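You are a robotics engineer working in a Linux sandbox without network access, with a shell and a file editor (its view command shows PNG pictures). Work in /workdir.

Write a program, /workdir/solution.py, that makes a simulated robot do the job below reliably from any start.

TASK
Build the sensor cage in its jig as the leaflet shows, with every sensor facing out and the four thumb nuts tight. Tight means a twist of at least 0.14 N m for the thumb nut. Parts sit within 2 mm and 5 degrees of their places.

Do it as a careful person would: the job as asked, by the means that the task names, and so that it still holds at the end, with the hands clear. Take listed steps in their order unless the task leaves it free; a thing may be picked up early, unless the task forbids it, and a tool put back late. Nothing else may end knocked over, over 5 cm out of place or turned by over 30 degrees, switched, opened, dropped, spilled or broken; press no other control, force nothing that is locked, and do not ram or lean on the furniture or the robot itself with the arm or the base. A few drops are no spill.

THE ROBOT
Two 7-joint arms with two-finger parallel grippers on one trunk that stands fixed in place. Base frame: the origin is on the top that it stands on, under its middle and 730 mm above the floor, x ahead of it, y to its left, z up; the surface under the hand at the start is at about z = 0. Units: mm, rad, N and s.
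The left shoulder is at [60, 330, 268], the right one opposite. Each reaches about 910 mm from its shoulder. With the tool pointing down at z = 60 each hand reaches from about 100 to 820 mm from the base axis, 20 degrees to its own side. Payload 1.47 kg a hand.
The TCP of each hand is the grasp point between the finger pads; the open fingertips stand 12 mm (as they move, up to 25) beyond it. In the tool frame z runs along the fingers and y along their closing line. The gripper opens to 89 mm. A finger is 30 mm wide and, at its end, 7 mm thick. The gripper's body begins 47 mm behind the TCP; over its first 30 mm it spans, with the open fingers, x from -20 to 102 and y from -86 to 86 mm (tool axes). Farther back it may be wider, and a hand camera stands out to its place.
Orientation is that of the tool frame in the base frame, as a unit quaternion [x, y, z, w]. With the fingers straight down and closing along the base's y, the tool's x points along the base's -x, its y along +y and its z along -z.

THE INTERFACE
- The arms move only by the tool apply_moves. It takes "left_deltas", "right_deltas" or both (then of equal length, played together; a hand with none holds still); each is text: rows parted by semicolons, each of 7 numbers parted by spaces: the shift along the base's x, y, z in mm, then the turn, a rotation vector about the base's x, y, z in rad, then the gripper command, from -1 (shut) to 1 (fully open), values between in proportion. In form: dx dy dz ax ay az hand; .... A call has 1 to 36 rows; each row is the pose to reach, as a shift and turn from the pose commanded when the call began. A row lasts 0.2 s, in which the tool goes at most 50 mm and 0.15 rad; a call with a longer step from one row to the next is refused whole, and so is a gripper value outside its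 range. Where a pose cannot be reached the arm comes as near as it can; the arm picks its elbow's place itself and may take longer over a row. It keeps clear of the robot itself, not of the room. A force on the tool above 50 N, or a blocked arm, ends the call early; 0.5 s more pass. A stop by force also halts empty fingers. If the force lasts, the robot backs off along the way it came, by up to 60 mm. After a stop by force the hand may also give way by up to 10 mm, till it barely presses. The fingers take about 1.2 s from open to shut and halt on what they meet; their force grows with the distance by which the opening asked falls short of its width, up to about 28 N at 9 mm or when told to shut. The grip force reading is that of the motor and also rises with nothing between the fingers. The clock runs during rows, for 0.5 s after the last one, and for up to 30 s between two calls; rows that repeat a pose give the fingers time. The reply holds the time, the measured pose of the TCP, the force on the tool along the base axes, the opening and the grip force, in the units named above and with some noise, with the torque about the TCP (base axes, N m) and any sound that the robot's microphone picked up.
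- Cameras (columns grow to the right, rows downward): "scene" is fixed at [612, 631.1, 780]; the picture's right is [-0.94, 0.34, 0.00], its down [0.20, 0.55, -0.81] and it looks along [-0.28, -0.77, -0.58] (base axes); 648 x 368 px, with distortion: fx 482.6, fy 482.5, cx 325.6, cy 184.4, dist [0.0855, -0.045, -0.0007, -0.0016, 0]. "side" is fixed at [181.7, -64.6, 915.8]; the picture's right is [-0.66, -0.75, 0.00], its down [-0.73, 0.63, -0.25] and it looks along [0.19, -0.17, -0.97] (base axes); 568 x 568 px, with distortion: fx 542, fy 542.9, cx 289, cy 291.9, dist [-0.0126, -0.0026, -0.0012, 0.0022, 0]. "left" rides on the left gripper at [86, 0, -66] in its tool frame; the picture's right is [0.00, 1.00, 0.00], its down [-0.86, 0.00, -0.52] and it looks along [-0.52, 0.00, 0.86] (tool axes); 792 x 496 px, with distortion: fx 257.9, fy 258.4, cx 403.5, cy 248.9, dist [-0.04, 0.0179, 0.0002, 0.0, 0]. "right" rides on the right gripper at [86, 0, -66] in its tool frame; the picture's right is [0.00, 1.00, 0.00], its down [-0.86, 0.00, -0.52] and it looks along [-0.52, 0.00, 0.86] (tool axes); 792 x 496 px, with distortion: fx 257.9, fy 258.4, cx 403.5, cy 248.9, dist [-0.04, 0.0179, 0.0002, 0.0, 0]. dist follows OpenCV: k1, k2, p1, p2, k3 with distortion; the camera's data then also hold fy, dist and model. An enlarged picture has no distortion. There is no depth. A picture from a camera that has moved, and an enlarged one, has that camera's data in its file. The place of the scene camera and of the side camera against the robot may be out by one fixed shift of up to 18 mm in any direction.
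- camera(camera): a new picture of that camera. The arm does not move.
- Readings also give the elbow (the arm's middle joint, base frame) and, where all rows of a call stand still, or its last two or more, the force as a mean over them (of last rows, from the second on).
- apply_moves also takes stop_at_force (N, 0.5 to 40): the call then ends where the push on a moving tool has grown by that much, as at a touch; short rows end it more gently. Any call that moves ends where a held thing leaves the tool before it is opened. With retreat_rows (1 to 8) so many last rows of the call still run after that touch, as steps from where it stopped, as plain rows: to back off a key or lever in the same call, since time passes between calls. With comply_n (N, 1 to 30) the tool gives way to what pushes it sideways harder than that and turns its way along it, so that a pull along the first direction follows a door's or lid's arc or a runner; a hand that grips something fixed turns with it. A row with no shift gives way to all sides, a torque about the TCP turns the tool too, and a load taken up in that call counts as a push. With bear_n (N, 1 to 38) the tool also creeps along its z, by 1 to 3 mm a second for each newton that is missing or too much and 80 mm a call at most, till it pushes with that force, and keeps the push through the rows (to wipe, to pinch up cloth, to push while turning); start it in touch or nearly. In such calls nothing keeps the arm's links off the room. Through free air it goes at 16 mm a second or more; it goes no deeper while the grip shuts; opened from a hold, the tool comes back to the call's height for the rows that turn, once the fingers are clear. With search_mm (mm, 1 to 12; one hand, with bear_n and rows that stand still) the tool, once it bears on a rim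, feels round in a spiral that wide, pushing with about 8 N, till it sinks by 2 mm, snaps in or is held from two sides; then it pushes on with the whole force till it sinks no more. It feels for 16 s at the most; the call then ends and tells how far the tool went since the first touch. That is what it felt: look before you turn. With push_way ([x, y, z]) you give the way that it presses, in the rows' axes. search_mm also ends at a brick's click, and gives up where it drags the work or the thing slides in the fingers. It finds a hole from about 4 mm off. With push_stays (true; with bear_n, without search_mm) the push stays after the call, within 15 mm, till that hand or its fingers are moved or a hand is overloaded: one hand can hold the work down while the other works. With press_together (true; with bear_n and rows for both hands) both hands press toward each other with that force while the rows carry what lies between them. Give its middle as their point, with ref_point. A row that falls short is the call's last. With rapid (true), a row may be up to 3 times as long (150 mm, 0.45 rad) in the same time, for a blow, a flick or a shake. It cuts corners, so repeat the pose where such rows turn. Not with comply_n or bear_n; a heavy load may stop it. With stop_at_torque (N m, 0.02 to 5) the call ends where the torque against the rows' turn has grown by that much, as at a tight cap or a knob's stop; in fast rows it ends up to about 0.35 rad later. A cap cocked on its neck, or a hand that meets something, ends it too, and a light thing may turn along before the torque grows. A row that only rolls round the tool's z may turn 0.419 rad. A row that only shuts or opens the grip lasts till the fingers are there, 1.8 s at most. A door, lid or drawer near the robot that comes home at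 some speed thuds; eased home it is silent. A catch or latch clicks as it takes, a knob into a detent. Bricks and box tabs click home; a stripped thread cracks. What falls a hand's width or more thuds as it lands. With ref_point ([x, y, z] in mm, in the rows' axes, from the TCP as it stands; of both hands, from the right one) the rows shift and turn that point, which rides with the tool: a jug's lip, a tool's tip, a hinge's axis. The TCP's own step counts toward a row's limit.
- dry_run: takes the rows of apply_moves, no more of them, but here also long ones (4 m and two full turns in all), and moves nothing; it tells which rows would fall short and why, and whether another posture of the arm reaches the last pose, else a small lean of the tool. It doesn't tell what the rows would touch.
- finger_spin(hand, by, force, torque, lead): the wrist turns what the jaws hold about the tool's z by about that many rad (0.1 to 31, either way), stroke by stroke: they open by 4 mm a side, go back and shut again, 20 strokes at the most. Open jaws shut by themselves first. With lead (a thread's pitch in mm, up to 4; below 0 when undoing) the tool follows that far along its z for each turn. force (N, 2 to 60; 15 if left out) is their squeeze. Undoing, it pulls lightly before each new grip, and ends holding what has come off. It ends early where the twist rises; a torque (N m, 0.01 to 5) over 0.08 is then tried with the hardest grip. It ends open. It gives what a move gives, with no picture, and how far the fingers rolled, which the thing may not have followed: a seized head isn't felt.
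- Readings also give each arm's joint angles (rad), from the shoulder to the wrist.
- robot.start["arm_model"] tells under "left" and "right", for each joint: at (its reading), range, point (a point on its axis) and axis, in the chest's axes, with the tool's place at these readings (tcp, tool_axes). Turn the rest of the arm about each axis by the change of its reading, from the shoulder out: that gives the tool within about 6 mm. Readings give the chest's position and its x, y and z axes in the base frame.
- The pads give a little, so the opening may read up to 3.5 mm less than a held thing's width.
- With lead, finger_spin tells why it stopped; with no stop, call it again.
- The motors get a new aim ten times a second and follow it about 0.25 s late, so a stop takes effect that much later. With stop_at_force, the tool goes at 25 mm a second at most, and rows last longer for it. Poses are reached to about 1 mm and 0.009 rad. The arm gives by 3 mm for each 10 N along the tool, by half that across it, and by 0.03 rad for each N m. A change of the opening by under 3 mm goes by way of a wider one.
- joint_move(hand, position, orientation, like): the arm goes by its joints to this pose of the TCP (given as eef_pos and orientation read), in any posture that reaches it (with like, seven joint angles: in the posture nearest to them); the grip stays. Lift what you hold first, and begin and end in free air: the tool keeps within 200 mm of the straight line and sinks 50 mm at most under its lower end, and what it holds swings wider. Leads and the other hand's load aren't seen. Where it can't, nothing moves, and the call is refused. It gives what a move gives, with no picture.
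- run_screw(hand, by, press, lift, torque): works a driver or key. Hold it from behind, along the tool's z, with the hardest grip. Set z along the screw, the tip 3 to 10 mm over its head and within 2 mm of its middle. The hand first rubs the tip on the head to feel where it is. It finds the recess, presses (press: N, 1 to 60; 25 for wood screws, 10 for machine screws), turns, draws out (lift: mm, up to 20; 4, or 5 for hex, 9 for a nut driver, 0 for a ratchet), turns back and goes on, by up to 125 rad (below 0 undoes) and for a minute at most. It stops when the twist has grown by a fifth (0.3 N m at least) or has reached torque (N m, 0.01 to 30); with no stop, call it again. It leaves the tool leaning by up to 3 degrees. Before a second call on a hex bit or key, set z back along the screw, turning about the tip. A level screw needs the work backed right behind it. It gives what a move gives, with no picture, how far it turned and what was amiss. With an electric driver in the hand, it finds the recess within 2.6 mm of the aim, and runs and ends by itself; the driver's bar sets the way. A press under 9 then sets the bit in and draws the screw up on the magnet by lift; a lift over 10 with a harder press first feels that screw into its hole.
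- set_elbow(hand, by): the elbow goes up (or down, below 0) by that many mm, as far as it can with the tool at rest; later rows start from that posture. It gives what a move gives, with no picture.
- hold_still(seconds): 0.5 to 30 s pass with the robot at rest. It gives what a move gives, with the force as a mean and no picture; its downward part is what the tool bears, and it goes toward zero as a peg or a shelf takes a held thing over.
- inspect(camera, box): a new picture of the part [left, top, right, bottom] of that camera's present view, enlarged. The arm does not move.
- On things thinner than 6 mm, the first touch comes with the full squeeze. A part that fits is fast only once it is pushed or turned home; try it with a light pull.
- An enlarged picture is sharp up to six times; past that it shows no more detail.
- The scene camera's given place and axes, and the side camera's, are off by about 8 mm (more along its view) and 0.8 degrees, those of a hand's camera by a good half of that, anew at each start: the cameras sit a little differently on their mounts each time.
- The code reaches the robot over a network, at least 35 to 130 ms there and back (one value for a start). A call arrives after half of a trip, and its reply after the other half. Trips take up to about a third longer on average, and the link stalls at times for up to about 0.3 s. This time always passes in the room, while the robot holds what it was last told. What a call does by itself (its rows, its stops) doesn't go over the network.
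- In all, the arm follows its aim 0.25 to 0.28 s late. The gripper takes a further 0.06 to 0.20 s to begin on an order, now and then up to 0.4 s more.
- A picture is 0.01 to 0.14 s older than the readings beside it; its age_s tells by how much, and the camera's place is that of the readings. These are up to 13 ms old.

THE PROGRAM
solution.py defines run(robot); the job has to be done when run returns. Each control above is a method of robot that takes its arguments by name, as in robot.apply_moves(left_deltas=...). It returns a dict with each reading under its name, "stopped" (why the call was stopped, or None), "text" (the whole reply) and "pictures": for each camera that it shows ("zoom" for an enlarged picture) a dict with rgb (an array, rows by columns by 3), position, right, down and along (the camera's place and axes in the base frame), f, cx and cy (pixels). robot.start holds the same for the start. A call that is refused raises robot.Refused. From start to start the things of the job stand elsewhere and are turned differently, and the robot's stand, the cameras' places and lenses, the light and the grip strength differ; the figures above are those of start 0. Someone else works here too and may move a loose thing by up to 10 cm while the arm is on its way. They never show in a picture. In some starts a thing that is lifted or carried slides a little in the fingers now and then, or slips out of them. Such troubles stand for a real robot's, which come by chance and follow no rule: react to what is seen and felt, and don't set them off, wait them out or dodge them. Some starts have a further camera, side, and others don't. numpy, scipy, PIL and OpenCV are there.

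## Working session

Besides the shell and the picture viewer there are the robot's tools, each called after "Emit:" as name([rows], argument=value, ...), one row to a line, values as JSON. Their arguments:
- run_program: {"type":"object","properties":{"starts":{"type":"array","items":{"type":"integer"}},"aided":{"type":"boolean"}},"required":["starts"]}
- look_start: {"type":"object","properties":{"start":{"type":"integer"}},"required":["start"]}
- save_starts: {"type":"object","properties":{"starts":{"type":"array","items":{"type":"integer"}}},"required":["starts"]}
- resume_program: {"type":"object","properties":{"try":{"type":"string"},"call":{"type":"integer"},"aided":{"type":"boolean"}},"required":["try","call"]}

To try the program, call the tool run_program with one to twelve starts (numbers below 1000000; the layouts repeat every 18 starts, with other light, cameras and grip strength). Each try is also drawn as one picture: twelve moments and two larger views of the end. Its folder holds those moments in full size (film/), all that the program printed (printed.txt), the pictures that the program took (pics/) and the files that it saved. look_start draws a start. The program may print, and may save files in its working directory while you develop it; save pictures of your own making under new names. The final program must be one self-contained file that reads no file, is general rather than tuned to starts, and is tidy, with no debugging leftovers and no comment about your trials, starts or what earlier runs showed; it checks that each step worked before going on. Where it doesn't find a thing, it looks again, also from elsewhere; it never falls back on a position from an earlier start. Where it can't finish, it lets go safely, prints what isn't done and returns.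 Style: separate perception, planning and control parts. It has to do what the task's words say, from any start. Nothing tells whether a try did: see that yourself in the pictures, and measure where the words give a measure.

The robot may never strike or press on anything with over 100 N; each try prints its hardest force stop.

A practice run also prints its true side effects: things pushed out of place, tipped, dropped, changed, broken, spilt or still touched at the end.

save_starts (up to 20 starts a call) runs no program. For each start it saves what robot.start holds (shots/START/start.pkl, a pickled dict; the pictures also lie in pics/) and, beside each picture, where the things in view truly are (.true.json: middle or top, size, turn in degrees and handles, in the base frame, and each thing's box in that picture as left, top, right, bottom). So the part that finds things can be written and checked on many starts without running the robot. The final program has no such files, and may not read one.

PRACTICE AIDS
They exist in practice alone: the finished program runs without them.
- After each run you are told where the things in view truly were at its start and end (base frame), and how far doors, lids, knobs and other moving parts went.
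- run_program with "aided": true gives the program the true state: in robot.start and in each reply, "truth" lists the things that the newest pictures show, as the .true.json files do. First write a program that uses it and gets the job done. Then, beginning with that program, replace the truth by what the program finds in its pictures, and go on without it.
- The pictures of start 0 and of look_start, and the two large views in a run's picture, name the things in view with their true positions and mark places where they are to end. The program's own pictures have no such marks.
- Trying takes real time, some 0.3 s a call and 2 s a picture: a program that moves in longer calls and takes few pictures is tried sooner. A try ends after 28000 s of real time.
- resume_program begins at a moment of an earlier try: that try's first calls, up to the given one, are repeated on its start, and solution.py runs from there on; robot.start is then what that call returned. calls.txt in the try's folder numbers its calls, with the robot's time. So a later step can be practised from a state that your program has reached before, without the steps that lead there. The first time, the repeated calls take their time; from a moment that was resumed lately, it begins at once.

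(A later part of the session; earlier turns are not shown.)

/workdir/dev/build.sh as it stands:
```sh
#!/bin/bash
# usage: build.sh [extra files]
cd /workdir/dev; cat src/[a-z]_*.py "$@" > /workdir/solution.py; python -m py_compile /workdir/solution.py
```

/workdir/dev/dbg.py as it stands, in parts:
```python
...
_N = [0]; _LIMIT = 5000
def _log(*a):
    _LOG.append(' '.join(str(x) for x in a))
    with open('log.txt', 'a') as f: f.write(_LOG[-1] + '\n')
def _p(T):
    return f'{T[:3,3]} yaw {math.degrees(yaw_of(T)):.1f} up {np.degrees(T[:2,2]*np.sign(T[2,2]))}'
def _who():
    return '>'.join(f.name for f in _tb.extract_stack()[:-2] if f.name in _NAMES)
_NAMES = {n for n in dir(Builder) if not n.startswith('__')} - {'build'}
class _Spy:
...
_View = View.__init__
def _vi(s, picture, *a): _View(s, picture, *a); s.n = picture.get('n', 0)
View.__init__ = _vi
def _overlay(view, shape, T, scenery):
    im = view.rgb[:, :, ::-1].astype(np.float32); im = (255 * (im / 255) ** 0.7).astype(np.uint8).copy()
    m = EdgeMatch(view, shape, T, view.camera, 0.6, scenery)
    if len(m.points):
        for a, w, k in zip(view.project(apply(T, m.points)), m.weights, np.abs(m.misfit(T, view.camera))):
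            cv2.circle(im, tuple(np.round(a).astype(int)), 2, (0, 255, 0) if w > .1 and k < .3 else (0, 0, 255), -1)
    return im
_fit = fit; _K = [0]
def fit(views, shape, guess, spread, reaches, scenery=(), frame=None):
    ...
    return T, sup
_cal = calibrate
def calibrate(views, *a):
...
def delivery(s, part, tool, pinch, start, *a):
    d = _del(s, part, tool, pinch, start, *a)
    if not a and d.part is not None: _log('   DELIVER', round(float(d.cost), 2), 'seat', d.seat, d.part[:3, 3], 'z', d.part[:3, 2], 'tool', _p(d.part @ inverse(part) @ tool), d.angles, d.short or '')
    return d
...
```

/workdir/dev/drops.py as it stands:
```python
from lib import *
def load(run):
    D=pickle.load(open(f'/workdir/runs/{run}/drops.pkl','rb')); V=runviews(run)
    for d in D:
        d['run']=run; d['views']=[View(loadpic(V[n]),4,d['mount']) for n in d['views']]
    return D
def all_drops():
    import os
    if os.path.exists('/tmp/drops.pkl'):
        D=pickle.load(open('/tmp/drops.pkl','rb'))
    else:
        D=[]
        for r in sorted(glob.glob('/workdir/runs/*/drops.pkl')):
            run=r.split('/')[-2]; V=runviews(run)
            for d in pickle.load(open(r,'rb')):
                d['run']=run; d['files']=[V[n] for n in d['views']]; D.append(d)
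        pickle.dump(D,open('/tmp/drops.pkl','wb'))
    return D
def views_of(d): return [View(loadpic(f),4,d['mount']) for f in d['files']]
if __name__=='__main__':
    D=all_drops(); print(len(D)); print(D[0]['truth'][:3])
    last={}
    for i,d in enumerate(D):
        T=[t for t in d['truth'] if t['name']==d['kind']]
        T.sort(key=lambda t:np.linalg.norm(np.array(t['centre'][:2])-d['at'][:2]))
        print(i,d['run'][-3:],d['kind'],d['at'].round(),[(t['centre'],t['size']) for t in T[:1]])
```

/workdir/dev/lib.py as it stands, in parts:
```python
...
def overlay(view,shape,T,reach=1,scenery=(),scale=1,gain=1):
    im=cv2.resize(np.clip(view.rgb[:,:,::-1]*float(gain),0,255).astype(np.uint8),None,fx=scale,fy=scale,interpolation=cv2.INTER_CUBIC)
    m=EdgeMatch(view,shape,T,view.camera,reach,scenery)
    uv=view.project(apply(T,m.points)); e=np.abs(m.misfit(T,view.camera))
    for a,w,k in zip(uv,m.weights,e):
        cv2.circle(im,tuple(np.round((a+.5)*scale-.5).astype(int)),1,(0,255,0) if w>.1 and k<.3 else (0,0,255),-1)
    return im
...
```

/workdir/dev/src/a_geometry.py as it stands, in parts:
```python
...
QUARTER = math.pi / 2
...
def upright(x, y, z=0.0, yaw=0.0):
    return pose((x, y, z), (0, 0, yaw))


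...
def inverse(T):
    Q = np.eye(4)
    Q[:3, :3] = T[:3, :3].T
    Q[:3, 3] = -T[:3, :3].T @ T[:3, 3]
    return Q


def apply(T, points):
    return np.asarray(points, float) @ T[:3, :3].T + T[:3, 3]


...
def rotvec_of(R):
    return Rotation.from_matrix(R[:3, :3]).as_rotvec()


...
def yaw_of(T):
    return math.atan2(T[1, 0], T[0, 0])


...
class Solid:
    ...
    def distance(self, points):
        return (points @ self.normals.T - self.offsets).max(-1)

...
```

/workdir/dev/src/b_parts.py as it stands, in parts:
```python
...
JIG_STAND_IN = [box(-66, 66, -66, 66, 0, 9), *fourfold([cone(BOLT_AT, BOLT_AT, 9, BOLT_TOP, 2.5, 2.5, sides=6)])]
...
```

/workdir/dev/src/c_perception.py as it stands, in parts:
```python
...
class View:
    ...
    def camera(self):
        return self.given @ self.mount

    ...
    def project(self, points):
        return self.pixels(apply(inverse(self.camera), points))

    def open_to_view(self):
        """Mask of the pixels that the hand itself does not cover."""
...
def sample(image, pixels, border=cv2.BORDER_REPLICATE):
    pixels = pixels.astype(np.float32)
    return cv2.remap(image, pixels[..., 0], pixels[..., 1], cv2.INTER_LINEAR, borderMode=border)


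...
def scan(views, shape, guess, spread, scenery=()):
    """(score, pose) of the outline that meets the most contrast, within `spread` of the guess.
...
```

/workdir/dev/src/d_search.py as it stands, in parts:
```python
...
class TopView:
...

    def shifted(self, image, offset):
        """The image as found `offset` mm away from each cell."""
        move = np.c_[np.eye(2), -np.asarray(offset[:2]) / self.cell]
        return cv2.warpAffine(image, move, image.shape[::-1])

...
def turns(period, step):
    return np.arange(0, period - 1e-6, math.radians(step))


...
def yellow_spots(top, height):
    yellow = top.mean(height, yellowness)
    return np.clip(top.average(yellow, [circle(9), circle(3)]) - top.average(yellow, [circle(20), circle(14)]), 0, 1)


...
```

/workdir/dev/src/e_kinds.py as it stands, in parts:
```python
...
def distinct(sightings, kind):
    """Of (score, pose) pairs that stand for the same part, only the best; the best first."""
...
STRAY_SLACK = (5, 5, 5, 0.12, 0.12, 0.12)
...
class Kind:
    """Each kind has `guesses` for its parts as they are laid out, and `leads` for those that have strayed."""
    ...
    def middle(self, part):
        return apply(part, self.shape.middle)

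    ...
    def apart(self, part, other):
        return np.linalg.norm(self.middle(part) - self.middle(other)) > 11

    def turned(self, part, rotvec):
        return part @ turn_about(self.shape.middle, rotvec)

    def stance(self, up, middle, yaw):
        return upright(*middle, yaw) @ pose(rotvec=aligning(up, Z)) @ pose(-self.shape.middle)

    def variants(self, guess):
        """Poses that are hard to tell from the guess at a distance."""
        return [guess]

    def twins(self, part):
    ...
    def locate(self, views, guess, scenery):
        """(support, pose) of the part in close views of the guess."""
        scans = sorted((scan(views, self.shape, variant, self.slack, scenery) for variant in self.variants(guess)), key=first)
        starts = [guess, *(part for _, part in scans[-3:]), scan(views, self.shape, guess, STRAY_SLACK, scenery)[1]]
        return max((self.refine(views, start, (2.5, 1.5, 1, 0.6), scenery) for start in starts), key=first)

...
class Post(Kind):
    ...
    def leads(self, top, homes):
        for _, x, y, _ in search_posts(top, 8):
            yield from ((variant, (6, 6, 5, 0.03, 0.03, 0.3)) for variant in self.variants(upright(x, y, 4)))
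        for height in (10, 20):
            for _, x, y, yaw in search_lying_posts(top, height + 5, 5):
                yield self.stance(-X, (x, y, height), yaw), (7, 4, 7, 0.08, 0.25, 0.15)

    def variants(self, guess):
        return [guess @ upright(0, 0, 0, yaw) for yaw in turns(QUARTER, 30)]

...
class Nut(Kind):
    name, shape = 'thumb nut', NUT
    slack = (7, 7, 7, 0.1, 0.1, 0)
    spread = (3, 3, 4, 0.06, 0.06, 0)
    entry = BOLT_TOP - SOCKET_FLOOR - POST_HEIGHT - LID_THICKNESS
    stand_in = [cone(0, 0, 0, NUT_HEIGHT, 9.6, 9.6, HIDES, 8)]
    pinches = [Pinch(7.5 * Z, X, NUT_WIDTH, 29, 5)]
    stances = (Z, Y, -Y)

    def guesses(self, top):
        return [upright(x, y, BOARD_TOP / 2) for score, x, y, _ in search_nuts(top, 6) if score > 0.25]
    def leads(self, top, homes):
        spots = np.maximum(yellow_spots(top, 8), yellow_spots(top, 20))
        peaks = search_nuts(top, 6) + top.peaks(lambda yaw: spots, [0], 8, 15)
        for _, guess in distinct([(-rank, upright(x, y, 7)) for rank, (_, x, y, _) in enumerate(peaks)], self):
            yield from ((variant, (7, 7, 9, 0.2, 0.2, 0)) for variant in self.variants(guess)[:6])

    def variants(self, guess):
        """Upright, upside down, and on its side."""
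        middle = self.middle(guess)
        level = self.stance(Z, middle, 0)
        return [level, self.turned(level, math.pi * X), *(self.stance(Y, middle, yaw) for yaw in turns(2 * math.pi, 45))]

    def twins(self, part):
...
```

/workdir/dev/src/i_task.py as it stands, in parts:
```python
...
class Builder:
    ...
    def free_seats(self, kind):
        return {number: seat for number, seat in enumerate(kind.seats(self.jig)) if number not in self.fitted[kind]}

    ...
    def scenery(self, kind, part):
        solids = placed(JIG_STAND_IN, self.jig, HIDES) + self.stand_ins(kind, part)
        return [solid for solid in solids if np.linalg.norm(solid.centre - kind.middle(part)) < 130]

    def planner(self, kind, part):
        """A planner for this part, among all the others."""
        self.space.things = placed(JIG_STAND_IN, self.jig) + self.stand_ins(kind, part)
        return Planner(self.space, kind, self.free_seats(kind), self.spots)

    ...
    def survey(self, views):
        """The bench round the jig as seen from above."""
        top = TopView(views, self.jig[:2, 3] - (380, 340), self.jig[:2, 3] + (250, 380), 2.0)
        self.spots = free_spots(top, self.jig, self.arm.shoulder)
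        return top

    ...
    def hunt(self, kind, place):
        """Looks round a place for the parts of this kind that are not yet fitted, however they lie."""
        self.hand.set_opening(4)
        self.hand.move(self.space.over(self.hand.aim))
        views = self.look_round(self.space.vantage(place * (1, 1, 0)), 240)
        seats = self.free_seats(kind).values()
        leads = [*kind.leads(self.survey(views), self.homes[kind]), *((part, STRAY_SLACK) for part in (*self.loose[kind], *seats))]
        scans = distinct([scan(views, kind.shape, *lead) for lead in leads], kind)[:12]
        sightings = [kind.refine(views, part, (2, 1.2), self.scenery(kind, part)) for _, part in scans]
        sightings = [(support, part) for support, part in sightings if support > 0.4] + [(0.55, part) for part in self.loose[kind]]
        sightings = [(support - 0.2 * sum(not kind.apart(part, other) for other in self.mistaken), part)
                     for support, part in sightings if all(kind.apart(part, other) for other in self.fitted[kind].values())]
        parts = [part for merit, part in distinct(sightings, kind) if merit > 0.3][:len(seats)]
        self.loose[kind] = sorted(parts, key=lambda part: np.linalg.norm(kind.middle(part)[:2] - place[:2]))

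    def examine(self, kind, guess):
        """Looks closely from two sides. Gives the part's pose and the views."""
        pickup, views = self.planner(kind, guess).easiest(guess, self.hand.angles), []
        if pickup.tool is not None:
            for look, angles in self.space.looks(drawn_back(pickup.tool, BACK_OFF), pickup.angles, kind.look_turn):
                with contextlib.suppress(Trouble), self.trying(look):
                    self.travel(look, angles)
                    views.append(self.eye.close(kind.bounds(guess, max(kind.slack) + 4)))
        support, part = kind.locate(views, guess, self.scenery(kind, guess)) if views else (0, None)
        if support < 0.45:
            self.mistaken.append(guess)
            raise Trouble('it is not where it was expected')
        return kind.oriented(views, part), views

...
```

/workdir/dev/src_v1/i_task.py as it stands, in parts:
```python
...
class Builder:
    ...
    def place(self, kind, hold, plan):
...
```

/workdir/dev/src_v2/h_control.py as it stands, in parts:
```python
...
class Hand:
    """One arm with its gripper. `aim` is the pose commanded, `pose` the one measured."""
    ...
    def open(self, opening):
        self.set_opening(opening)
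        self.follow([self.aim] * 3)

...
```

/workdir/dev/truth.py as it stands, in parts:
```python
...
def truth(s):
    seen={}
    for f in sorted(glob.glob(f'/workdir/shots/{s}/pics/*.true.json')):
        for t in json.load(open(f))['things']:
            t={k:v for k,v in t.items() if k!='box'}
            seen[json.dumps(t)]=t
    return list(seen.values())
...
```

```bash
cd /workdir/dev; python - <<'E'
s=open('dbg.py').read()
a=s.index('_fit = fit'); b=s.index('_cal = calibrate')
s=s[:a]+'''_K = [0]; _DATA = []
def _pic(views, shape, T, scenery):
    _K[0] += 1
    cv2.imwrite(f'fit{_K[0]:03d}.jpg', np.hstack([_overlay(v, shape, T, scenery)[:496] for v in views[-3:]]), [cv2.IMWRITE_JPEG_QUALITY, 80])
    return _K[0]
def _diff(A, B, kind): return kind.middle(B) - kind.middle(A), np.degrees(rotvec_of(B @ inverse(A)))
def _keep(tag, **d):
    _DATA.append(dict(tag=tag, n=_N[0], **d)); _pickle.dump(_DATA, open('data.pkl', 'wb'))
def _ser(scenery): return [(s.lower, s.upper, s.tone) for s in scenery]
_locate = Kind.locate
def locate(s, views, guess, scenery):
    sup, T = _locate(s, views, guess, scenery)
    _log('   LOCATE', _pic(views, s.shape, T, scenery), s.name, [v.n for v in views], s.middle(T), f'yaw {math.degrees(yaw_of(T)):.1f} z', T[:3, 2], 'moved', *_diff(guess, T, s), f'sup {sup:.2f}')
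    _keep('locate', kind=s.name, views=[(v.n, v.opening) for v in views], guess=guess, scenery=_ser(scenery), result=T, support=sup, mount=views[0].mount)
    return sup, T
Kind.locate = locate
_refine = Kind.refine
def refine(s, views, guess, reaches, scenery):
    sup, T = _refine(s, views, guess, reaches, scenery)
    if _who().endswith('approach'): _log('   FIT', _pic(views, s.shape, T, scenery) if len(views) > 1 else '', [v.n for v in views], 'moved', *_diff(guess, T, s), f'sup {sup:.2f}')
    if _who().endswith('hunt'): _log('   SIGHT', s.middle(T).round(), 'z', T[:3, 2], f'sup {sup:.2f}')
    return sup, T
Kind.refine = refine
_fit = fit; _LAST = []
def fit(views, shape, guess, spread, reaches, scenery=(), frame=None):
    r = _fit(views, shape, guess, spread, reaches, scenery, frame)
    _LAST[:] = _LAST[-2:] + [(r, views)]
    return r
_ih = Builder.in_hand
def in_hand(s, kind, hold):
    h = _ih(s, kind, hold); (sup, T), views = max(_LAST, key=lambda r: r[0][0])
    _log('   HOLD', _pic(views, kind.shape, T, ()), 'moved', *_diff(hold, inverse(views[0].tool) @ T, kind), 'sup', np.array([r[0][0] for r in _LAST]), 'USED' * (h is not hold))
    _keep('hold', kind=kind.name, views=[(v.n, v.opening) for v in views], hold=hold, mount=views[0].mount)
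    return h
Builder.in_hand = in_hand
_hunt = Builder.hunt
def hunt(s, kind, place):
    t = _time.time(); loose = list(s.loose[kind]); _hunt(s, kind, place)
    _log('   HUNTED', kind.name, place, [(kind.middle(p).round(), p[:3, 2].round(1)) for p in s.loose[kind]], f'{_time.time()-t:.0f}s')
    if _LAST: _keep('hunt', kind=kind.name, place=place, views=[(v.n, v.opening) for v in _LAST[-1][1]], loose=loose, homes=s.homes[kind], fitted=dict(s.fitted[kind]), jig=s.jig, mount=s.eye.mount)
Builder.hunt = hunt
_step = Builder.step
def step(s, kind):
    _log('=== STEP', kind.name, 'fitted', list(s.fitted[kind])); _step(s, kind)
Builder.step = step
'''+s[b:]
s=s.replace("s.n = picture.get('n', 0)","s.n = picture.get('n', 0); s.opening = a[0]")
s=s.replace("- {'build'}","- {'build', 'fit_all', 'step', 'carry', 'trying'}")
s=s.replace("d.angles, d.short or '')","d.angles, 'off', *_diff(d.part, d.let_go, s.kind))").replace("_p(d.part @ inverse(part) @ tool)","_p(d.let_go @ inverse(part) @ tool)")
open('dbg.py','w').write(s)
E
cat > nospin.py <<'E'
_screw = Hand.screw
def screw(self, by):
    _screw(self, min(by, 3.2)); return True
Hand.screw = screw
_sits = Nut.sits
Nut.sits = lambda self, part, seat, height=8.0: _sits(self, part, seat, height)
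E
cat > hunt.py <<'E'
from drops import *
class R: Refused=RuntimeError
def run_hunt(d,verbose=True):
    s=int(d['run'][-3:])%18
    R.start=pickle.load(open(f'/workdir/shots/{s}/start.pkl','rb')); b=Builder(R); b.jig=d['jig']; b.space.middle=b.jig[:3,3]
    V=views_of(d); b.look_round=lambda *a:V; b.hand.move=lambda *a:True
    kind=[k for k in b.kinds if k.name==d['kind']][0]
    h={'corner post':38,'sensor panel':35,'slip ring panel':17,'thumb nut':6}[kind.name]
    b.homes[kind]=[upright(t['centre'][0],t['centre'][1],t['centre'][2]-h,math.radians(t['yaw'])) for t in truth(s) if t['name']==kind.name]
    T=[t for t in d['truth'] if t['name']==d['kind']]
    rec=[]; ref=kind.refine
    def refine(*a):
        r=ref(*a); rec.append(r); return r
    kind.refine=refine
    t0=time.time(); b.hunt(kind,d['at'])
    def err(P): return min(np.linalg.norm(kind.middle(P)-t['centre']) for t in T)
    return b,kind,T,rec,err,time.time()-t0
if __name__=='__main__':
  D=all_drops()
  idx=[i for i,d in enumerate(D) if sys.argv[1] in d['kind']] if not sys.argv[1].isdigit() else map(int,sys.argv[1:])
  for i in idx:
    b,kind,T,rec,err,dt=run_hunt(D[i])
    got=[min([np.linalg.norm(kind.middle(P)-t['centre']) for P in b.loose[kind]],default=999) for t in T]
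    print(i,'err',np.round(got,1),'tilt',[t['tilt'] for t in T],'|',*[f"{sup:.2f}{'*'*int(err(P)<5)}" for sup,P in rec],f'{dt:.0f}s',flush=True)
E
(OMP_NUM_THREADS=1 python hunt.py nut > /tmp/f1.txt 2>&1 &  OMP_NUM_THREADS=1 python hunt.py post > /tmp/f2.txt 2>&1; wait); cat /tmp/f1.txt /tmp/f2.txt
```

```text
0 err [2.6 2.3 2.3 2.3] tilt [0, 0, 0, 0] | 0.73* 0.67* 0.74* 0.81* 0.40 0.58 0.39 0.25 0.27 0.30 0.21 0.20 21s
1 err [1.6 2.  2.7 4.5] tilt [0, 0, 0, 172] | 0.70* 0.80* 0.72* 0.82* 0.68 0.37 0.41 0.40 0.43 0.40 0.15 0.17 32s
2 err [2.  3.  2.1 4.9] tilt [0, 0, 0, 172] | 0.75* 0.75* 0.71* 0.82* 0.49 0.38 0.39 0.34 0.34 0.30 0.26 0.11 25s
8 err [30.8  2.1  2.8  0.3] tilt [90, 0, 0, 0] | 0.75* 0.72* 0.74* 0.40 0.42 0.47 0.33* 0.18 0.53 0.37 0.33 0.35 31s
9 err [30.   3.8  2.3  2.8] tilt [90, 180, 0, 0] | 0.69* 0.81* 0.68* 0.48 0.39 0.42 0.54 0.47 0.32 0.37 0.39 0.33 28s
10 err [5.3 5.  1.9 2.3] tilt [90, 180, 0, 0] | 0.76* 0.70* 0.72 0.47 0.46 0.36* 0.41 0.38 0.27 0.33 0.23 0.23 32s
16 err [2.4 1.9 2.1 2. ] tilt [0, 0, 0, 0] | 0.81* 0.80* 0.67* 0.57* 0.42 0.48 0.37 0.51 0.44 0.35 0.31 0.27 30s
17 err [  2.1   2.1   2.1 140.1] tilt [0, 0, 0, 0] | 0.81* 0.76* 0.70* 0.38 0.37 0.38 0.40 0.44 0.49 0.48 0.33 0.43 31s
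18 err [  5.3   2.2   2.5 139.4] tilt [180, 0, 0, 0] | 0.75* 0.83* 0.72 0.31 0.47 0.33 0.48 0.46 0.49 0.22 0.33 0.44 27s
24 err [3.1 3.7 3.3 3.8] tilt [0, 0, 0, 180] | 0.76* 0.68* 0.86* 0.72* 0.45 0.52 0.42 0.38 0.32 0.29 0.12 0.25 30s
25 err [1.  3.9 1.6 3.2] tilt [0, 0, 0, 180] | 0.76* 0.74* 0.71* 0.86* 0.39 0.34 0.45 0.34 0.30 0.38 0.25 0.22 28s
26 err [2.3 2.8 4.2 3. ] tilt [0, 0, 180, 180] | 0.73* 0.75* 0.80* 0.68* 0.56 0.56 0.50 0.51 0.38 0.38 0.36 0.36 33s
32 err [1.3 1.4 1.2 1.2] tilt [0, 0, 0, 0] | 0.75* 0.72* 0.75* 0.84* 0.41 0.34 0.43 0.49 0.42 0.32 0.51 0.21 33s
33 err [1.3 2.4 1.9 1.5] tilt [0, 0, 0, 0] | 0.73* 0.73* 0.72* 0.78* 0.41 0.51 0.62 0.35 0.47 0.25 0.39 0.22 33s
34 err [1.4 1.  1.6 0.8] tilt [0, 0, 0, 0] | 0.79* 0.65* 0.74* 0.71* 0.44 0.51 0.53 0.33 0.38 0.20 0.18 0.17 27s
40 err [4.3 4.1 4.  2. ] tilt [0, 180, 0, 0] | 0.72* 0.64* 0.59* 0.68* 0.34 0.32 0.42 0.30 0.48 0.35 0.22 0.23 29s
41 err [  1.1 322.6   1.9   2.9] tilt [0, 180, 0, 0] | 0.74* 0.77* 0.60* 0.44 0.44 0.51 0.38 0.47 0.27 0.46 0.33 0.15 23s
42 err [1.7 3.6 1.9 2.3] tilt [0, 180, 2, 0] | 0.69* 0.66* 0.67* 0.52* 0.29 0.33 0.26 0.34 0.28 0.31 0.43 0.25 29s
6 err [1.8 2.3 1.7 0.5] tilt [0, 0, 90, 0] | 0.67* 0.64* 0.63* 0.64* 0.22 0.24 0.28 0.25 0.19 0.23 0.22 0.22 40s
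7 err [ 1.4  1.4  2.6 40.8] tilt [0, 0, 90, 0] | 0.67* 0.69* 0.57* 0.62* 0.58 0.23 0.21 0.19 0.31 0.22 0.26 0.16 47s
14 err [1.5 1.2 1.4 1.4] tilt [0, 0, 0, 0] | 0.68* 0.75* 0.67* 0.62* 0.25 0.26 0.24 0.21 0.25 0.24 0.30 0.29 42s
15 err [1.4 1.1 1.7 1.6] tilt [0, 0, 0, 0] | 0.74* 0.66* 0.64* 0.65* 0.63 0.22 0.28 0.23 0.25 0.38 0.22 0.19 46s
22 err [1.2 1.5 1.8 1.5] tilt [0, 0, 0, 0] | 0.65* 0.74* 0.65* 0.60* 0.42 0.43 0.44 0.45 0.25 0.23 0.20 0.28 44s
23 err [1.8 1.4 1.8 1.6] tilt [0, 0, 0, 0] | 0.66* 0.60* 0.67* 0.66* 0.45 0.41 0.39 0.24 0.32 0.19 0.24 0.24 39s
30 err [0.8 1.1 1.  1.6] tilt [0, 0, 0, 0] | 0.86* 0.78* 0.79* 0.69* 0.51 0.35 0.69 0.61 0.25 0.45 0.35 0.19 46s
31 err [ 1.4 22.5  0.8  1.5] tilt [0, 0, 0, 0] | 0.79* 0.76* 0.63* 0.28 0.24 0.28 0.43 0.22 0.34 0.34 0.28 0.26 51s
38 err [1.1 0.9 6.1 1. ] tilt [0, 0, 83, 0] | 0.74* 0.78* 0.73* 0.74 0.37 0.36 0.19 0.18 0.44 0.35 0.21 0.25 53s
39 err [0.8 1.5 1.8 1.3] tilt [0, 0, 83, 0] | 0.75* 0.74* 0.76* 0.67* 0.44 0.37 0.18 0.39 0.24 0.32 0.28 0.27 47s
46 err [ 1.3 48.3  1.9  1.6] tilt [0, 0, 0, 0] | 0.65* 0.57* 0.52* 0.52* 0.27 0.25 0.21 0.63 0.24 0.23 0.22 0.21 44s
47 err [1.2 1.9 1.8 1.5] tilt [0, 0, 0, 0] | 0.61* 0.64* 0.58* 0.57* 0.39 0.25 0.19 0.26 0.37 0.23 0.39 0.21 45s
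```

```bash
cd /workdir/dev; cat > t1.py <<'E'
from hunt import *
D=all_drops(); ims=[]
for i in map(int,sys.argv[1:]):
    b,kind,T,rec,err,dt=run_hunt(D[i]); V=views_of(D[i])
    top=b.survey(V)
    for sup,P in rec:
        e=err(P)
        if (sup>0.5 and e>7) or (e<=7 and sup<0.55):
            m=kind.middle(P); ys=yellow_spots(top,m[2]); at=np.round((m[:2]-top.low)/2).astype(int).clip(0,300)
            print(i,f'{sup:.2f}',(m-b.jig[:3,3]).round(),P[:3,2],round(e),'yellow',ys[at[1],at[0]].round(2))
            v=max(V,key=lambda v:sample(v.open_to_view(),v.project(m[None,None]),cv2.BORDER_CONSTANT).sum()*1000-np.linalg.norm(v.camera[:3,3]-m))
            im=overlay(v,kind.shape,P,scale=3); c=(v.project(m)*3).astype(int); im=np.pad(im,((120,120),(120,120),(0,0)))
            im=im[c[1]:c[1]+240,c[0]:c[0]+240].copy(); cv2.putText(im,f'{i} {sup:.2f}',(3,15),0,.5,(0,255,255)); ims.append(im)
pickle.dump(ims,open(f'/tmp/ims{sys.argv[1]}.pkl','wb'))
E
(OMP_NUM_THREADS=1 python t1.py 1 8 26 33 42 > /tmp/f1.txt 2>&1 &  OMP_NUM_THREADS=1 python t1.py 7 30 31 46 > /tmp/f2.txt 2>&1; wait); cat /tmp/f1.txt /tmp/f2.txt; python - <<'E'
import pickle,numpy as np,cv2
I=[i for k in (1,7) for i in pickle.load(open(f'/tmp/ims{k}.pkl','rb')) if i.shape==(240,240,3)]
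while len(I)%6: I.append(I[0]*0)
cv2.imwrite('/workdir/dev/v.png',np.vstack([np.hstack(I[i:i+6]) for i in range(0,len(I),6)]))
E
```

```text
1 0.68 [46. 42.  8.] [ 0.01 -1.   -0.08] 154 yellow 0.15
8 0.33 [ 98. 113.   6.] [-0.15 -0.99 -0.  ] 5 yellow 0.71
8 0.53 [ 176. -278.   23.] [0.97 0.22 0.06] 263 yellow 0.0
26 0.56 [43. 44. 10.] [ 1.   -0.    0.09] 106 yellow 0.13
26 0.56 [45. 46.  4.] [ 0.2  -0.22  0.95] 105 yellow 0.14
26 0.51 [-53. 335.  21.] [ 1.    0.06 -0.07] 176 yellow 0.0
33 0.51 [242. -85.  17.] [-0.36 -0.04  0.93] 169 yellow 0.0
33 0.62 [ 245. -168.   22.] [-0.46  0.37  0.81] 241 yellow 0.0
42 0.52 [-115. -250.    4.] [-0.03 -0.03 -1.  ] 4 yellow 0.92
7 0.58 [-54.  13.   4.] [0.01 1.   0.01] 133 yellow 0.12
30 0.51 [ 257. -128.   21.] [-0.11  0.99  0.05] 365 yellow 0.0
30 0.69 [-56.  14.   4.] [0.02 1.   0.01] 156 yellow 0.12
30 0.61 [-57. -23.   4.] [ 0.01  1.   -0.  ] 190 yellow 0.15
46 0.52 [124. 171.  45.] [0. 0. 1.] 1 yellow 0.0
46 0.52 [125. 123.  45.] [-0.01  0.01  1.  ] 1 yellow 0.0
46 0.63 [-57.   7.   4.] [-0.  1. -0.] 219 yellow 0.13
```

View /workdir/dev/v.png

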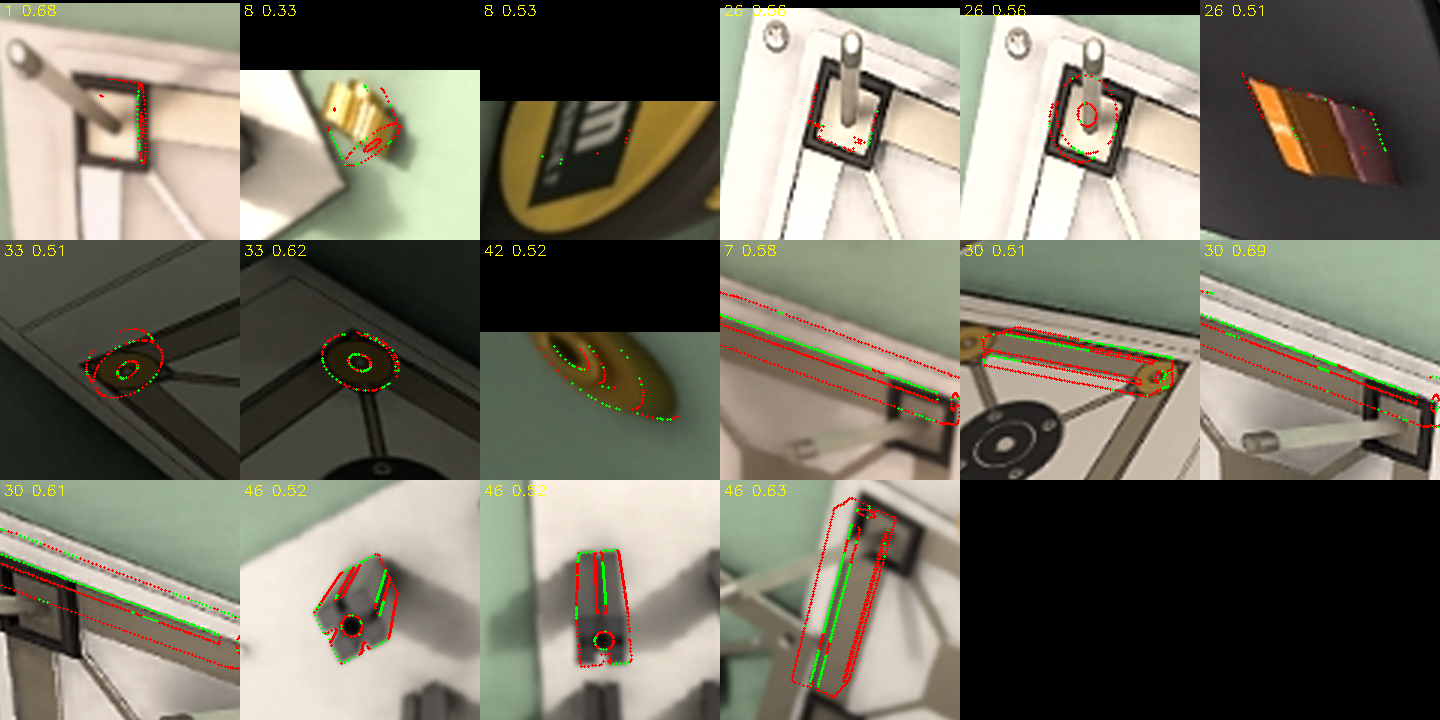

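```bash
cd /workdir/dev; cat > ed.py <<'E'
def sub(f,a,b):
    f='/workdir/dev/'+f; s=open(f).read(); assert a in s,(f,a); open(f,'w').write(s.replace(a,b,1))
E
python - <<'E'
from ed import sub
k='src/e_kinds.py'
sub(k,'''        """Poses that are hard to tell from the guess at a distance."""
        return [guess]
''','''        """(pose, slack) for what is hard to tell from the guess at a distance."""
        return [(guess, self.slack)]

    def merit(self, support, part, top):
        """How much to believe in a part that was seen from a distance."""
        return support
''')
sub(k,"scan(views, self.shape, variant, self.slack, scenery) for variant","scan(views, self.shape, *variant, scenery) for variant")
sub(k,"(6, 6, 5, 0.03, 0.03, 0.3)) for variant in","(6, 6, 5, 0.03, 0.03, 0.3)) for variant, _ in")
sub(k,"return [guess @ upright(0, 0, 0, yaw) for yaw in turns(QUARTER, 30)]","return [(guess @ upright(0, 0, 0, yaw), self.slack) for yaw in turns(QUARTER, 30)]")
sub(k,"""            yield from ((variant, (7, 7, 9, 0.2, 0.2, 0)) for variant in self.variants(guess)[:6])
""","""            yield from self.variants(guess)
""")
sub(k,"""        middle = self.middle(guess)
        level = self.stance(Z, middle, 0)
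        return [level, self.turned(level, math.pi * X), *(self.stance(Y, middle, yaw) for yaw in turns(2 * math.pi, 45))]
""","""        level = self.stance(Z, self.middle(guess), 0)
        return ([(level, self.slack), (self.turned(level, math.pi * X), self.slack)]
                + [(self.stance(Y, self.middle(guess), yaw), (7, 8, 7, 0.1, 0.27, 0)) for yaw in turns(2 * math.pi, 30)])

    def merit(self, support, part, top):
        middle = self.middle(part)
        return (support + top.value_at(yellow_spots(top, middle[2]), middle)) / 2
""")
sub(k,"slack = (7, 7, 7, 0.1, 0.1, 0)","slack = (7, 7, 8, 0.14, 0.14, 0)")
sub(k,"upright(x, y, 7)) for rank","upright(x, y, 6)) for rank")
sub('src/d_search.py','''    def shifted(self''','''    def value_at(self, image, point):
        return sample(image, (point[None, None, :2] - self.low) / self.cell, cv2.BORDER_CONSTANT).item()

    def shifted(self''')
t='src/i_task.py'
s=open(t).read(); a=s.index("        seats = self.free_seats(kind).values()\n"); b=s.index("    def examine")
s=s[:a]+'''        top, seats = self.survey(views), self.free_seats(kind).values()
        leads = [*kind.leads(top, self.homes[kind]), *((part, STRAY_SLACK) for part in (*self.loose[kind], *seats))]
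        scans = [(score, part) for score, part in (scan(views, kind.shape, *lead) for lead in leads) if self.is_possible(kind, part)]
        sightings = [(0.5, part) for part in self.loose[kind]]
        for _, part in distinct(scans, kind)[:12]:
            support, part = kind.refine(views, part, (2, 1.2), self.scenery(kind, part))
            sightings.append((kind.merit(support, part, top), part))
        sightings = [(merit - 0.12 * sum(not kind.apart(part, other) for other in self.mistaken), part) for merit, part in sightings]
        parts = [part for merit, part in distinct(sightings, kind) if merit > 0.35][:len(seats)]
        self.loose[kind] = sorted(parts, key=lambda part: np.linalg.norm(kind.middle(part)[:2] - place[:2]))

'''+s[b:]
open(t,'w').write(s)
sub(t,'''    def planner(self''','''    def is_possible(self, kind, part):
        """Whether a loose part can be there: on the near bench, and neither in the jig's plate nor in a fitted part."""
        middle = kind.middle(part)
        return (middle[0] - self.jig[0, 3] < 232 and JIG_STAND_IN[0].distance(apply(inverse(self.jig), middle)) > 3
                and all(kind.apart(part, other) for other in self.fitted[kind].values()))

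    def planner(self''')
E
sed -i 's/r=ref(\*a); rec.append(r); return r/r=ref(*a); return r/; s/    kind.refine=refine/    mer=kind.merit\n    def merit(s,p,t):\n        m=mer(s,p,t); rec.append((m,p)); return m\n    kind.merit=merit/' hunt.py
(OMP_NUM_THREADS=1 python hunt.py 4 5 12 13 21 > /tmp/f1.txt 2>&1 &  OMP_NUM_THREADS=1 python hunt.py 1 8 9 26 33 42 19 43 31 46 > /tmp/f2.txt 2>&1; wait); cat /tmp/f1.txt /tmp/f2.txt
```

```text
4 err [5.9 3.2 8.7 3.3] tilt [2, 4, 2, 18] | 0.46 0.45 0.53* 0.55* 0.30 0.27 0.28 0.39 0.41 0.29 0.36 0.32 96s
5 err [6.  4.4 9.7 8.9] tilt [2, 4, 25, 26] | 0.47 0.39 0.47 0.34 0.29 0.35 0.35 0.50* 0.42 0.28 0.39 0.29 99s
12 err [1.3 1.8 3.2 3.2] tilt [0, 2, 4, 13] | 0.58* 0.53* 0.54* 0.48* 0.34 0.39 0.35 0.38 0.36 0.28 0.32 0.28 89s
13 err [3.8 4.4 2.9 2.3] tilt [3, 3, 3, 2] | 0.47* 0.62* 0.47* 0.55* 0.40 0.40 0.33 0.30 0.37 0.36 0.39 0.32 83s
21 err [4.7 2.4 1.9 1.9] tilt [2, 90, 2, 2] | 0.55* 0.82* 0.56* 0.59* 0.35 0.35 0.33 0.28 0.37 0.21 0.37 0.39 83s
1 err [1.7 2.  2.9 4.4] tilt [0, 0, 0, 172] | 0.55* 0.78* 0.62* 0.83* 0.32 0.42 0.36 0.58 0.41 0.39 0.05 0.12 64s
8 err [2.1 2.1 2.9 0.3] tilt [90, 0, 0, 0] | 0.86* 0.74* 0.74* 0.66* 0.25 0.36 0.23 0.47 0.38 0.36 0.46 0.04 72s
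9 err [30.6  3.9  2.5  3.7] tilt [90, 180, 0, 0] | 0.73* 0.81* 0.53* 0.26 0.50 0.20 0.36 0.39 0.46 0.47 0.34 0.44 63s
26 err [2.1 3.4 4.2 3.8] tilt [0, 0, 180, 180] | 0.84* 0.61* 0.74* 0.74* 0.32 0.24 0.48 0.19 0.46 0.36 0.32 0.32 60s
33 err [1.7 2.5 1.6 1.8] tilt [0, 0, 0, 0] | 0.84* 0.79* 0.71* 0.73* 0.33 0.46 0.40 0.40 0.20 0.19 0.24 0.22 56s
42 err [1.8 3.2 2.1 2.3] tilt [0, 180, 2, 0] | 0.55* 0.70* 0.58* 0.70* 0.17 0.49 0.26 0.26 0.38 0.53 0.29 0.35 55s
19 err [1.2] tilt [4] | 0.87* 0.22 0.26 0.13 9s
43 err [0.7] tilt [7] | 0.78* 0.36 0.15 0.16 11s
31 err [ 1.4 22.5  0.8  1.5] tilt [0, 0, 0, 0] | 0.79* 0.76* 0.63* 0.28 0.24 0.28 0.43 0.22 0.34 0.34 0.26 0.20 41s
46 err [1.3 1.2 1.9 1.6] tilt [0, 0, 0, 0] | 0.65* 0.57* 0.52* 0.52* 0.27 0.25 0.21 0.24 0.23 0.22 0.21 0.23 42s
```

```bash
cd /workdir/dev; ./build.sh dbg.py; python -m pyflakes ../solution.py 2>/dev/null | head
```

```text
(no output)
```

Emit:
run_program(starts=[121,120])

```text
start 121: the program ran to its end; ended at 2246 s after 720 calls; force stops 0; side effects: none; picture: runs/018_start121/film.png
truly, at the start (base frame, mm): corner post middle [220.0, -168.0, 46.0], turned -71.0 degrees; sensor panel middle [333.0, -472.0, 41.0], turned -96.0 degrees; corner post middle [235.0, -214.0, 46.0], turned -71.0 degrees; sensor panel middle [368.0, -476.0, 41.0], turned -96.0 degrees; corner post middle [269.0, -152.0, 46.0], turned -71.0 degrees; sensor panel middle [404.0, -480.0, 41.0], turned -96.0 degrees; corner post middle [284.0, -197.0, 46.0], turned -71.0 degrees; sensor panel middle [440.0, -483.0, 41.0], turned -96.0 degrees; slip ring panel middle [6.0, -526.0, 17.0], turned -130.0 degrees; thumb nut middle [366.0, -350.0, 6.0], turned -20.0 degrees; thumb nut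 middle [31.0, -238.0, 6.0], turned -100.0 degrees; thumb nut middle [427.0, -223.0, 6.0], turned 168.0 degrees; thumb nut middle [362.0, -188.0, 6.0], turned -126.0 degrees; panel rack middle [390.0, -478.0, 10.0], turned -96.0 degrees; tape measure middle [416.0, -635.0, 33.0], turned -170.0 degrees; cage leaflet middle [593.0, -338.0, 133.0], turned -91.0 degrees
truly, at the end (base frame, mm): corner post middle [280.0, -394.0, 48.0], turned -91.0 degrees; sensor panel middle [190.0, -350.0, 50.0], turned -90.0 degrees; corner post middle [280.0, -306.0, 48.0], turned -90.0 degrees; sensor panel middle [235.0, -396.0, 50.0], turned 0.0 degrees; corner post middle [192.0, -306.0, 48.0], turned -90.0 degrees; sensor panel middle [236.0, -304.0, 50.0], turned 180.0 degrees; corner post middle [192.0, -394.0, 48.0], turned -90.0 degrees; sensor panel middle [282.0, -350.0, 50.0], turned 90.0 degrees; slip ring panel middle [236.0, -350.0, 103.0], turned 0.0 degrees; thumb nut middle [280.0, -394.0, 94.0], turned -52.0 degrees; thumb nut middle [390.0, -349.0, 6.0], turned -171.0 degrees; thumb nut middle [280.0, -306.0, 94.0], turned 156.0 degrees; thumb nut middle [362.0, -188.0, 6.0], turned -126.0 degrees; cage base middle [236.0, -350.0, 52.0], turned -90.0 degrees; cage leaflet middle [593.0, -338.0, 133.0], turned -91.0 degrees; panel rack middle [389.0, -478.0, 10.0], turned -97.0 degrees
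Trouble with a thumb nut: it is not where it was expected.
Putting the thumb nut back: the arm found no way there.
Putting the thumb nut back: the arm found no way there.
Putting the thumb nut back: the arm found no way there.
Putting the thumb nut back: the arm found no way there.
Putting the thumb nut back: the arm found no way there.
Putting the thumb nut back: the arm found no way there.
Putting the thumb nut back: the arm found no way there.
Trouble with a thumb nut: the arm found no way there.
Putting the thumb nut back: the arm found no way there.
Putting the thumb nut back: the arm found no way there.
Putting the thumb nut back: the arm found no way there.
Putting the thumb nut back: the arm found no way there.
Not finished: a thumb nut could not be fitted. Still to be fitted: 0 x corner post, 0 x sensor panel, 0 x slip ring panel, 2 x thumb nut.
real 4264 s; cpu 2497 troubles 15

start 120: the program ran to its end; ended at 566 s after 231 calls; force stops 0; side effects: none; picture: runs/018_start120/film.png
truly, at the start (base frame, mm): corner post middle [272.0, -108.0, 46.0], turned -94.0 degrees; sensor panel middle [264.0, -545.0, 41.0], turned -88.0 degrees; corner post middle [270.0, -156.0, 46.0], turned -94.0 degrees; sensor panel middle [300.0, -544.0, 41.0], turned -88.0 degrees; corner post middle [324.0, -111.0, 46.0], turned -94.0 degrees; sensor panel middle [336.0, -543.0, 41.0], turned -88.0 degrees; corner post middle [321.0, -159.0, 46.0], turned -94.0 degrees; sensor panel middle [372.0, -541.0, 41.0], turned -88.0 degrees; slip ring panel middle [109.0, -465.0, 17.0], turned 148.0 degrees; thumb nut middle [433.0, -126.0, 6.0], turned -81.0 degrees; thumb nut middle [182.0, -40.0, 6.0], turned -151.0 degrees; thumb nut middle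 [403.0, -337.0, 6.0], turned -2.0 degrees; thumb nut middle [135.0, -219.0, 6.0], turned 86.0 degrees; motor driver module middle [357.0, 38.0, 21.0], turned 0.0 degrees; panel rack middle [321.0, -543.0, 10.0], turned -88.0 degrees; tape measure middle [466.0, -585.0, 33.0], turned -170.0 degrees
truly, at the end (base frame, mm): corner post middle [331.0, -259.0, 119.0], turned -180.0 degrees; sensor panel middle [264.0, -545.0, 41.0], turned -88.0 degrees; corner post middle [520.0, -223.0, 8.0], turned -163.0 degrees; sensor panel middle [300.0, -544.0, 41.0], turned -88.0 degrees; corner post middle [332.0, -235.0, 46.0], turned -89.0 degrees; sensor panel middle [336.0, -543.0, 41.0], turned -88.0 degrees; corner post middle [210.0, -214.0, 8.0], turned 109.0 degrees; sensor panel middle [372.0, -541.0, 41.0], turned -88.0 degrees; slip ring panel middle [109.0, -465.0, 17.0], turned 148.0 degrees; thumb nut middle [433.0, -125.0, 6.0], turned -81.0 degrees; thumb nut middle [182.0, -40.0, 6.0], turned -151.0 degrees; thumb nut middle [403.0, -337.0, 6.0], turned -2.0 degrees; thumb nut middle [135.0, -219.0, 6.0], turned 86.0 degrees; cage base middle [286.0, -300.0, 52.0], turned -90.0 degrees; red blade fuse middle [318.0, 428.0, 19.0], turned 0.0 degrees; radio controller middle [373.0, 455.0, 17.0], turned -90.0 degrees
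Trouble with a corner post: it is not where it was expected.
Trouble with a corner post: it is not where it was expected.
Trouble with a corner post: it is not where it was expected.
Trouble with a corner post: it is not where it was expected.
Trouble with a corner post: it is no longer there.
Trouble with a corner post: it is not where it was expected.
Not finished: a corner post could not be fitted. Still to be fitted: 4 x corner post, 4 x sensor panel, 1 x slip ring panel, 4 x thumb nut.
real 787 s; cpu 365 troubles 7
```

```bash
cd /workdir/dev; grep -v "^[0-9]" ../runs/018_start120/log.txt | grep -v SIGHT | sed -E 's/ +/ /g; s/\[ /[/g; s/ \]/]/g' | cut -c1-200 | head -60
```

```text
 CAL 6 [286.8 -299.91 0.] yaw 0.1 up [0. 0.] mount [-1.15 -1.88 5.16] [0.1 0.08 0.07] sup 0.86
 CAL 5 [286.53 -299.7 0.] yaw 0.0 up [0. 0.] mount [-1.19 -2.15 5.6] [0.17 0.04 0.07] sup 0.88
=== STEP corner post fitted []
 LOCATE 1 corner post [33, 35] [324.64 -110.84 45.73] yaw -3.7 z [-0. 0. 1.] moved [-1.88 -1.15 -0.27] [-0.04 -0.08 -3.66] sup 0.89
 PLAN 1.13 0.15 [324.64 -110.84 78.71] yaw -93.7 up [-0. 0.] w 15.0 [0. 0. 61.] [0.53 -0.35 0.15 2.58 0.07 0.91 2.27] 0s
 FIT [38] moved [-0.01 0.54 -0.51] [-0.3 -0.06 0.14] sup 0.96
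 FIT 2 [33, 35, 38] moved [-0.01 0.01 0.06] [-0.03 -0.09 0.01] sup 0.92
 HOLD 3 moved [-0.58 0.04 -0.19] [-0.09 -0.25 0.02] sup [0.69 0.69 0.68] 
 DELIVER 0.99 seat 0 [330.49 -255.66 10.5] z [0. 0. 1.] tool [330.49 -255.33 81.62] yaw -90.0 up [0. -0.16] [0.13 -0.64 0.12 2.72 0.09 1.07 1.76] off [0. 0. 0.] [0. 0. -0.]
 HOLD 4 moved [-2.03 -0.14 2.41] [0.32 -2.15 0.02] sup [0.58 0.62 0.52] USED
=== STEP corner post fitted []
 LOCATE 5 corner post [54, 56] [327.32 -250.41 45.58] yaw 40.1 z [0.03 -0.03 1.] moved [-3.17 5.26 -2.92] [2.41 1.01 40.02] sup 0.28
 TROUBLE examine it is not where it was expected
 HUNTED corner post [330.49 -255.66 48.5] [(array([322., -159., 45.]), array([-0., -0., 1.])), (array([270., -156., 45.]), array([-0., 0., 1.])), (array([273., -108., 45.]), array([-0., -0., 1.])), (a
=== STEP corner post fitted []
 LOCATE 6 corner post [71, 73] [321.9 -158.84 46.16] yaw 176.7 z [-0. 0. 1.] moved [-0.06 -0.34 1.63] [-0.46 0.11 90.42] sup 0.93
 PLAN 1.21 0.48 [321.9 -158.84 79.14] yaw -3.3 up [0. 0.] w 15.0 [0. 0. 61.] [0.58 -0.47 -0. 2.67 -0. 0.93 0.64] 0s
 FIT [76] moved [-0.78 -0.09 -1.1] [-0.09 -0.38 -0.06] sup 0.98
 FIT 7 [71, 73, 76] moved [-0.01 -0.06 -0.01] [-0.04 -0.11 -0.5] sup 0.94
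 HOLD 8 moved [-1.03 -0.04 0.57] [0.18 0.22 -0.07] sup [0.94 0.94 0.94] USED
 DELIVER 0.78 seat 0 [330.49 -255.66 10.5] z [0. 0. 1.] tool [331.66 -255.6 81.6] yaw -0.0 up [0.33 0.18] [0.23 -0.63 0.04 2.71 0.02 1.07 0.25] off [-0. -0. -0.01] [-0. 0. -0.]
 HOLD 9 moved [-0.44 0.03 0.37] [-0.05 0.38 -0.05] sup [0.95 0.95 0.95] 
=== STEP corner post fitted []
 LOCATE 10 corner post [92, 94] [336.01 -252.16 55.37] yaw -172.4 z [0.12 -0.1 0.99] moved [5.52 3.51 6.87] [6.29 6.45 7.18] sup 0.28
 TROUBLE examine it is not where it was expected
 HUNTED corner post [330.49 -255.66 48.5] [(array([270., -156., 46.]), array([-0., 0., 1.])), (array([273., -108., 46.]), array([-0., -0., 1.])), (array([304., -552., 11.]), array([-0., 1., 0.])), (ar
=== STEP corner post fitted []
 LOCATE 11 corner post [109, 111] [268.62 -154.2 46.62] yaw -6.0 z [-0.03 0.04 1.] moved [-1.47 1.47 0.97] [-2.14 -1.66 -2.36] sup 0.73
 PLAN 1.18 0.24 [268.62 -154.2 79.59] yaw 174.0 up [0. 0.] w 15.0 [0. 0. 61.] [0.64 -0.64 0.06 2.79 0.04 0.99 -2.37] 0s
 FIT [114] moved [1.86 -0.96 -1.13] [0.02 -0.01 2.82] sup 0.97
 FIT 12 [109, 111, 114] moved [0.7 -0.71 0.62] [-0.86 -0.38 -0.19] sup 0.48
 HOLD 13 moved [-0.79 -0.02 1.06] [0.16 0.17 -0.05] sup [0.92 0.93 0.93] USED
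 DELIVER 0.97 seat 0 [330.49 -255.66 10.5] z [0. 0. 1.] tool [330.42 -254.75 81.9] yaw 90.0 up [-0.16 0.07] [0.24 -0.64 0.03 2.72 0.02 1.06 -1.32] off [0. 0. -0.01] [-0. -0. -0.]
 HOLD 14 moved [-0.81 0.04 0.77] [0.01 0.6 0.01] sup [0.96 0.96 0.96] USED
=== STEP corner post fitted []
 LOCATE 15 corner post [130, 132] [334.29 -256.16 50.48] yaw -92.9 z [0.07 -0.15 0.99] moved [3.8 -0.5 1.98] [8.43 4.42 -2.59] sup 0.27
 TROUBLE examine it is not where it was expected
 HUNTED corner post [330.49 -255.66 48.5] [(array([354., -163., 14.]), array([-0.7, 0.7, 0.2])), (array([272., -107., 45.]), array([0., -0., 1.])), (array([304., -552., 11.]), array([-0., 1., 0.])), (
=== STEP corner post fitted []
 LOCATE 16 corner post [147, 149] [353.12 -162.78 14.85] yaw 177.1 z [-0.73 0.66 0.17] moved [-0.4 -0.17 1.33] [-0.15 0.45 0.21] sup 0.91
 PLAN 12.68 4.87 [361.57 -166.63 33.77] yaw -45.6 up [27.03 -14.51] w 15.0 [0. 0. 45.] [0.23 0.03 -0.02 2.18 0.36 1.39 0.81] 72s
 FIT [152] moved [0.65 -2.07 -0.52] [0.28 -1.74 0.1] sup 0.30
 FIT 17 [147, 149, 152] moved [0.03 -0. -0.03] [0.06 -0.1 -0.02] sup 0.60
 HOLD 18 moved [3.23 0.17 -1.64] [0.19 0.73 -0.04] sup [0.58 0.69 0.69] USED
 DELIVER 7.91 seat 0 [330.49 -255.66 10.5] z [0. 0. 1.] tool [330.72 -234.93 50.29] yaw -90.1 up [0.15 53.04] [1.17 0.21 -0.29 2.28 -0.6 1.69 2.7] off [-0. 0. -0.01] [0. 0. -0.]
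 HOLD 19 moved [0.38 -0.07 -0.39] [0.17 0.12 -0.1] sup [0.91 0.85 0.85] 
=== STEP corner post fitted []
 LOCATE 20 corner post [170, 172] [333.53 -253.72 50.32] yaw -72.0 z [0. -0. 1.] moved [3.04 1.94 1.82] [0.26 0.14 17.96] sup 0.27
 TROUBLE examine it is not where it was expected
 HUNTED corner post [330.49 -255.66 48.5] [(array([273., -107., 45.]), array([-0., 0., 1.])), (array([304., -552., 11.]), array([-0., 1., 0.])), (array([455., -564., 20.]), array([1. , 0.2, 0.]))] 55s
=== STEP corner post fitted []
 LOCATE 21 corner post [187, 189] [272.28 -104.93 44.33] yaw -3.0 z [-0.04 0.05 1.] moved [-0.51 1.8 -0.55] [-3.02 -2.19 -0.21] sup 0.47
 PLAN 1.78 0.51 [271. -103.69 77.26] yaw 87.0 up [-2.34 0.12] w 15.0 [0. 0. 61.] [0.77 -0.51 0.08 2.71 0.01 0.92 -0.69] 0s
 FIT [192] moved [1.4 2.19 1.32] [0.26 -0.11 -0.4] sup 0.22
 TROUBLE pick>approach it is no longer there
 HUNTED corner post [272.8 -106.74 44.88] [(array([274., -102., 45.]), array([-0., 0., 1.])), (array([210., -215., 7.]), array([1., 0., -0.])), (array([521., -222., 9.]), array([0.2, 1. , -0.1])), (ar
=== STEP corner post fitted []
 LOCATE 22 corner post [207, 209] [273.63 -102.13 45.7] yaw -21.7 z [-0. 0. 1.] moved [-0.32 -0.14 0.53] [0.1 0.22 -2.9] sup 0.78
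 PLAN 1.33 0.22 [273.63 -102.13 78.68] yaw -21.7 up [0. 0.] w 15.0 [0. 0. 61.] [0.64 -0.47 0.17 2.67 0.1 0.94 1.11] 0s
 FIT [212] moved [-0.6 0.32 -0.41] [-0.14 -0.35 0.33] sup 0.95
```

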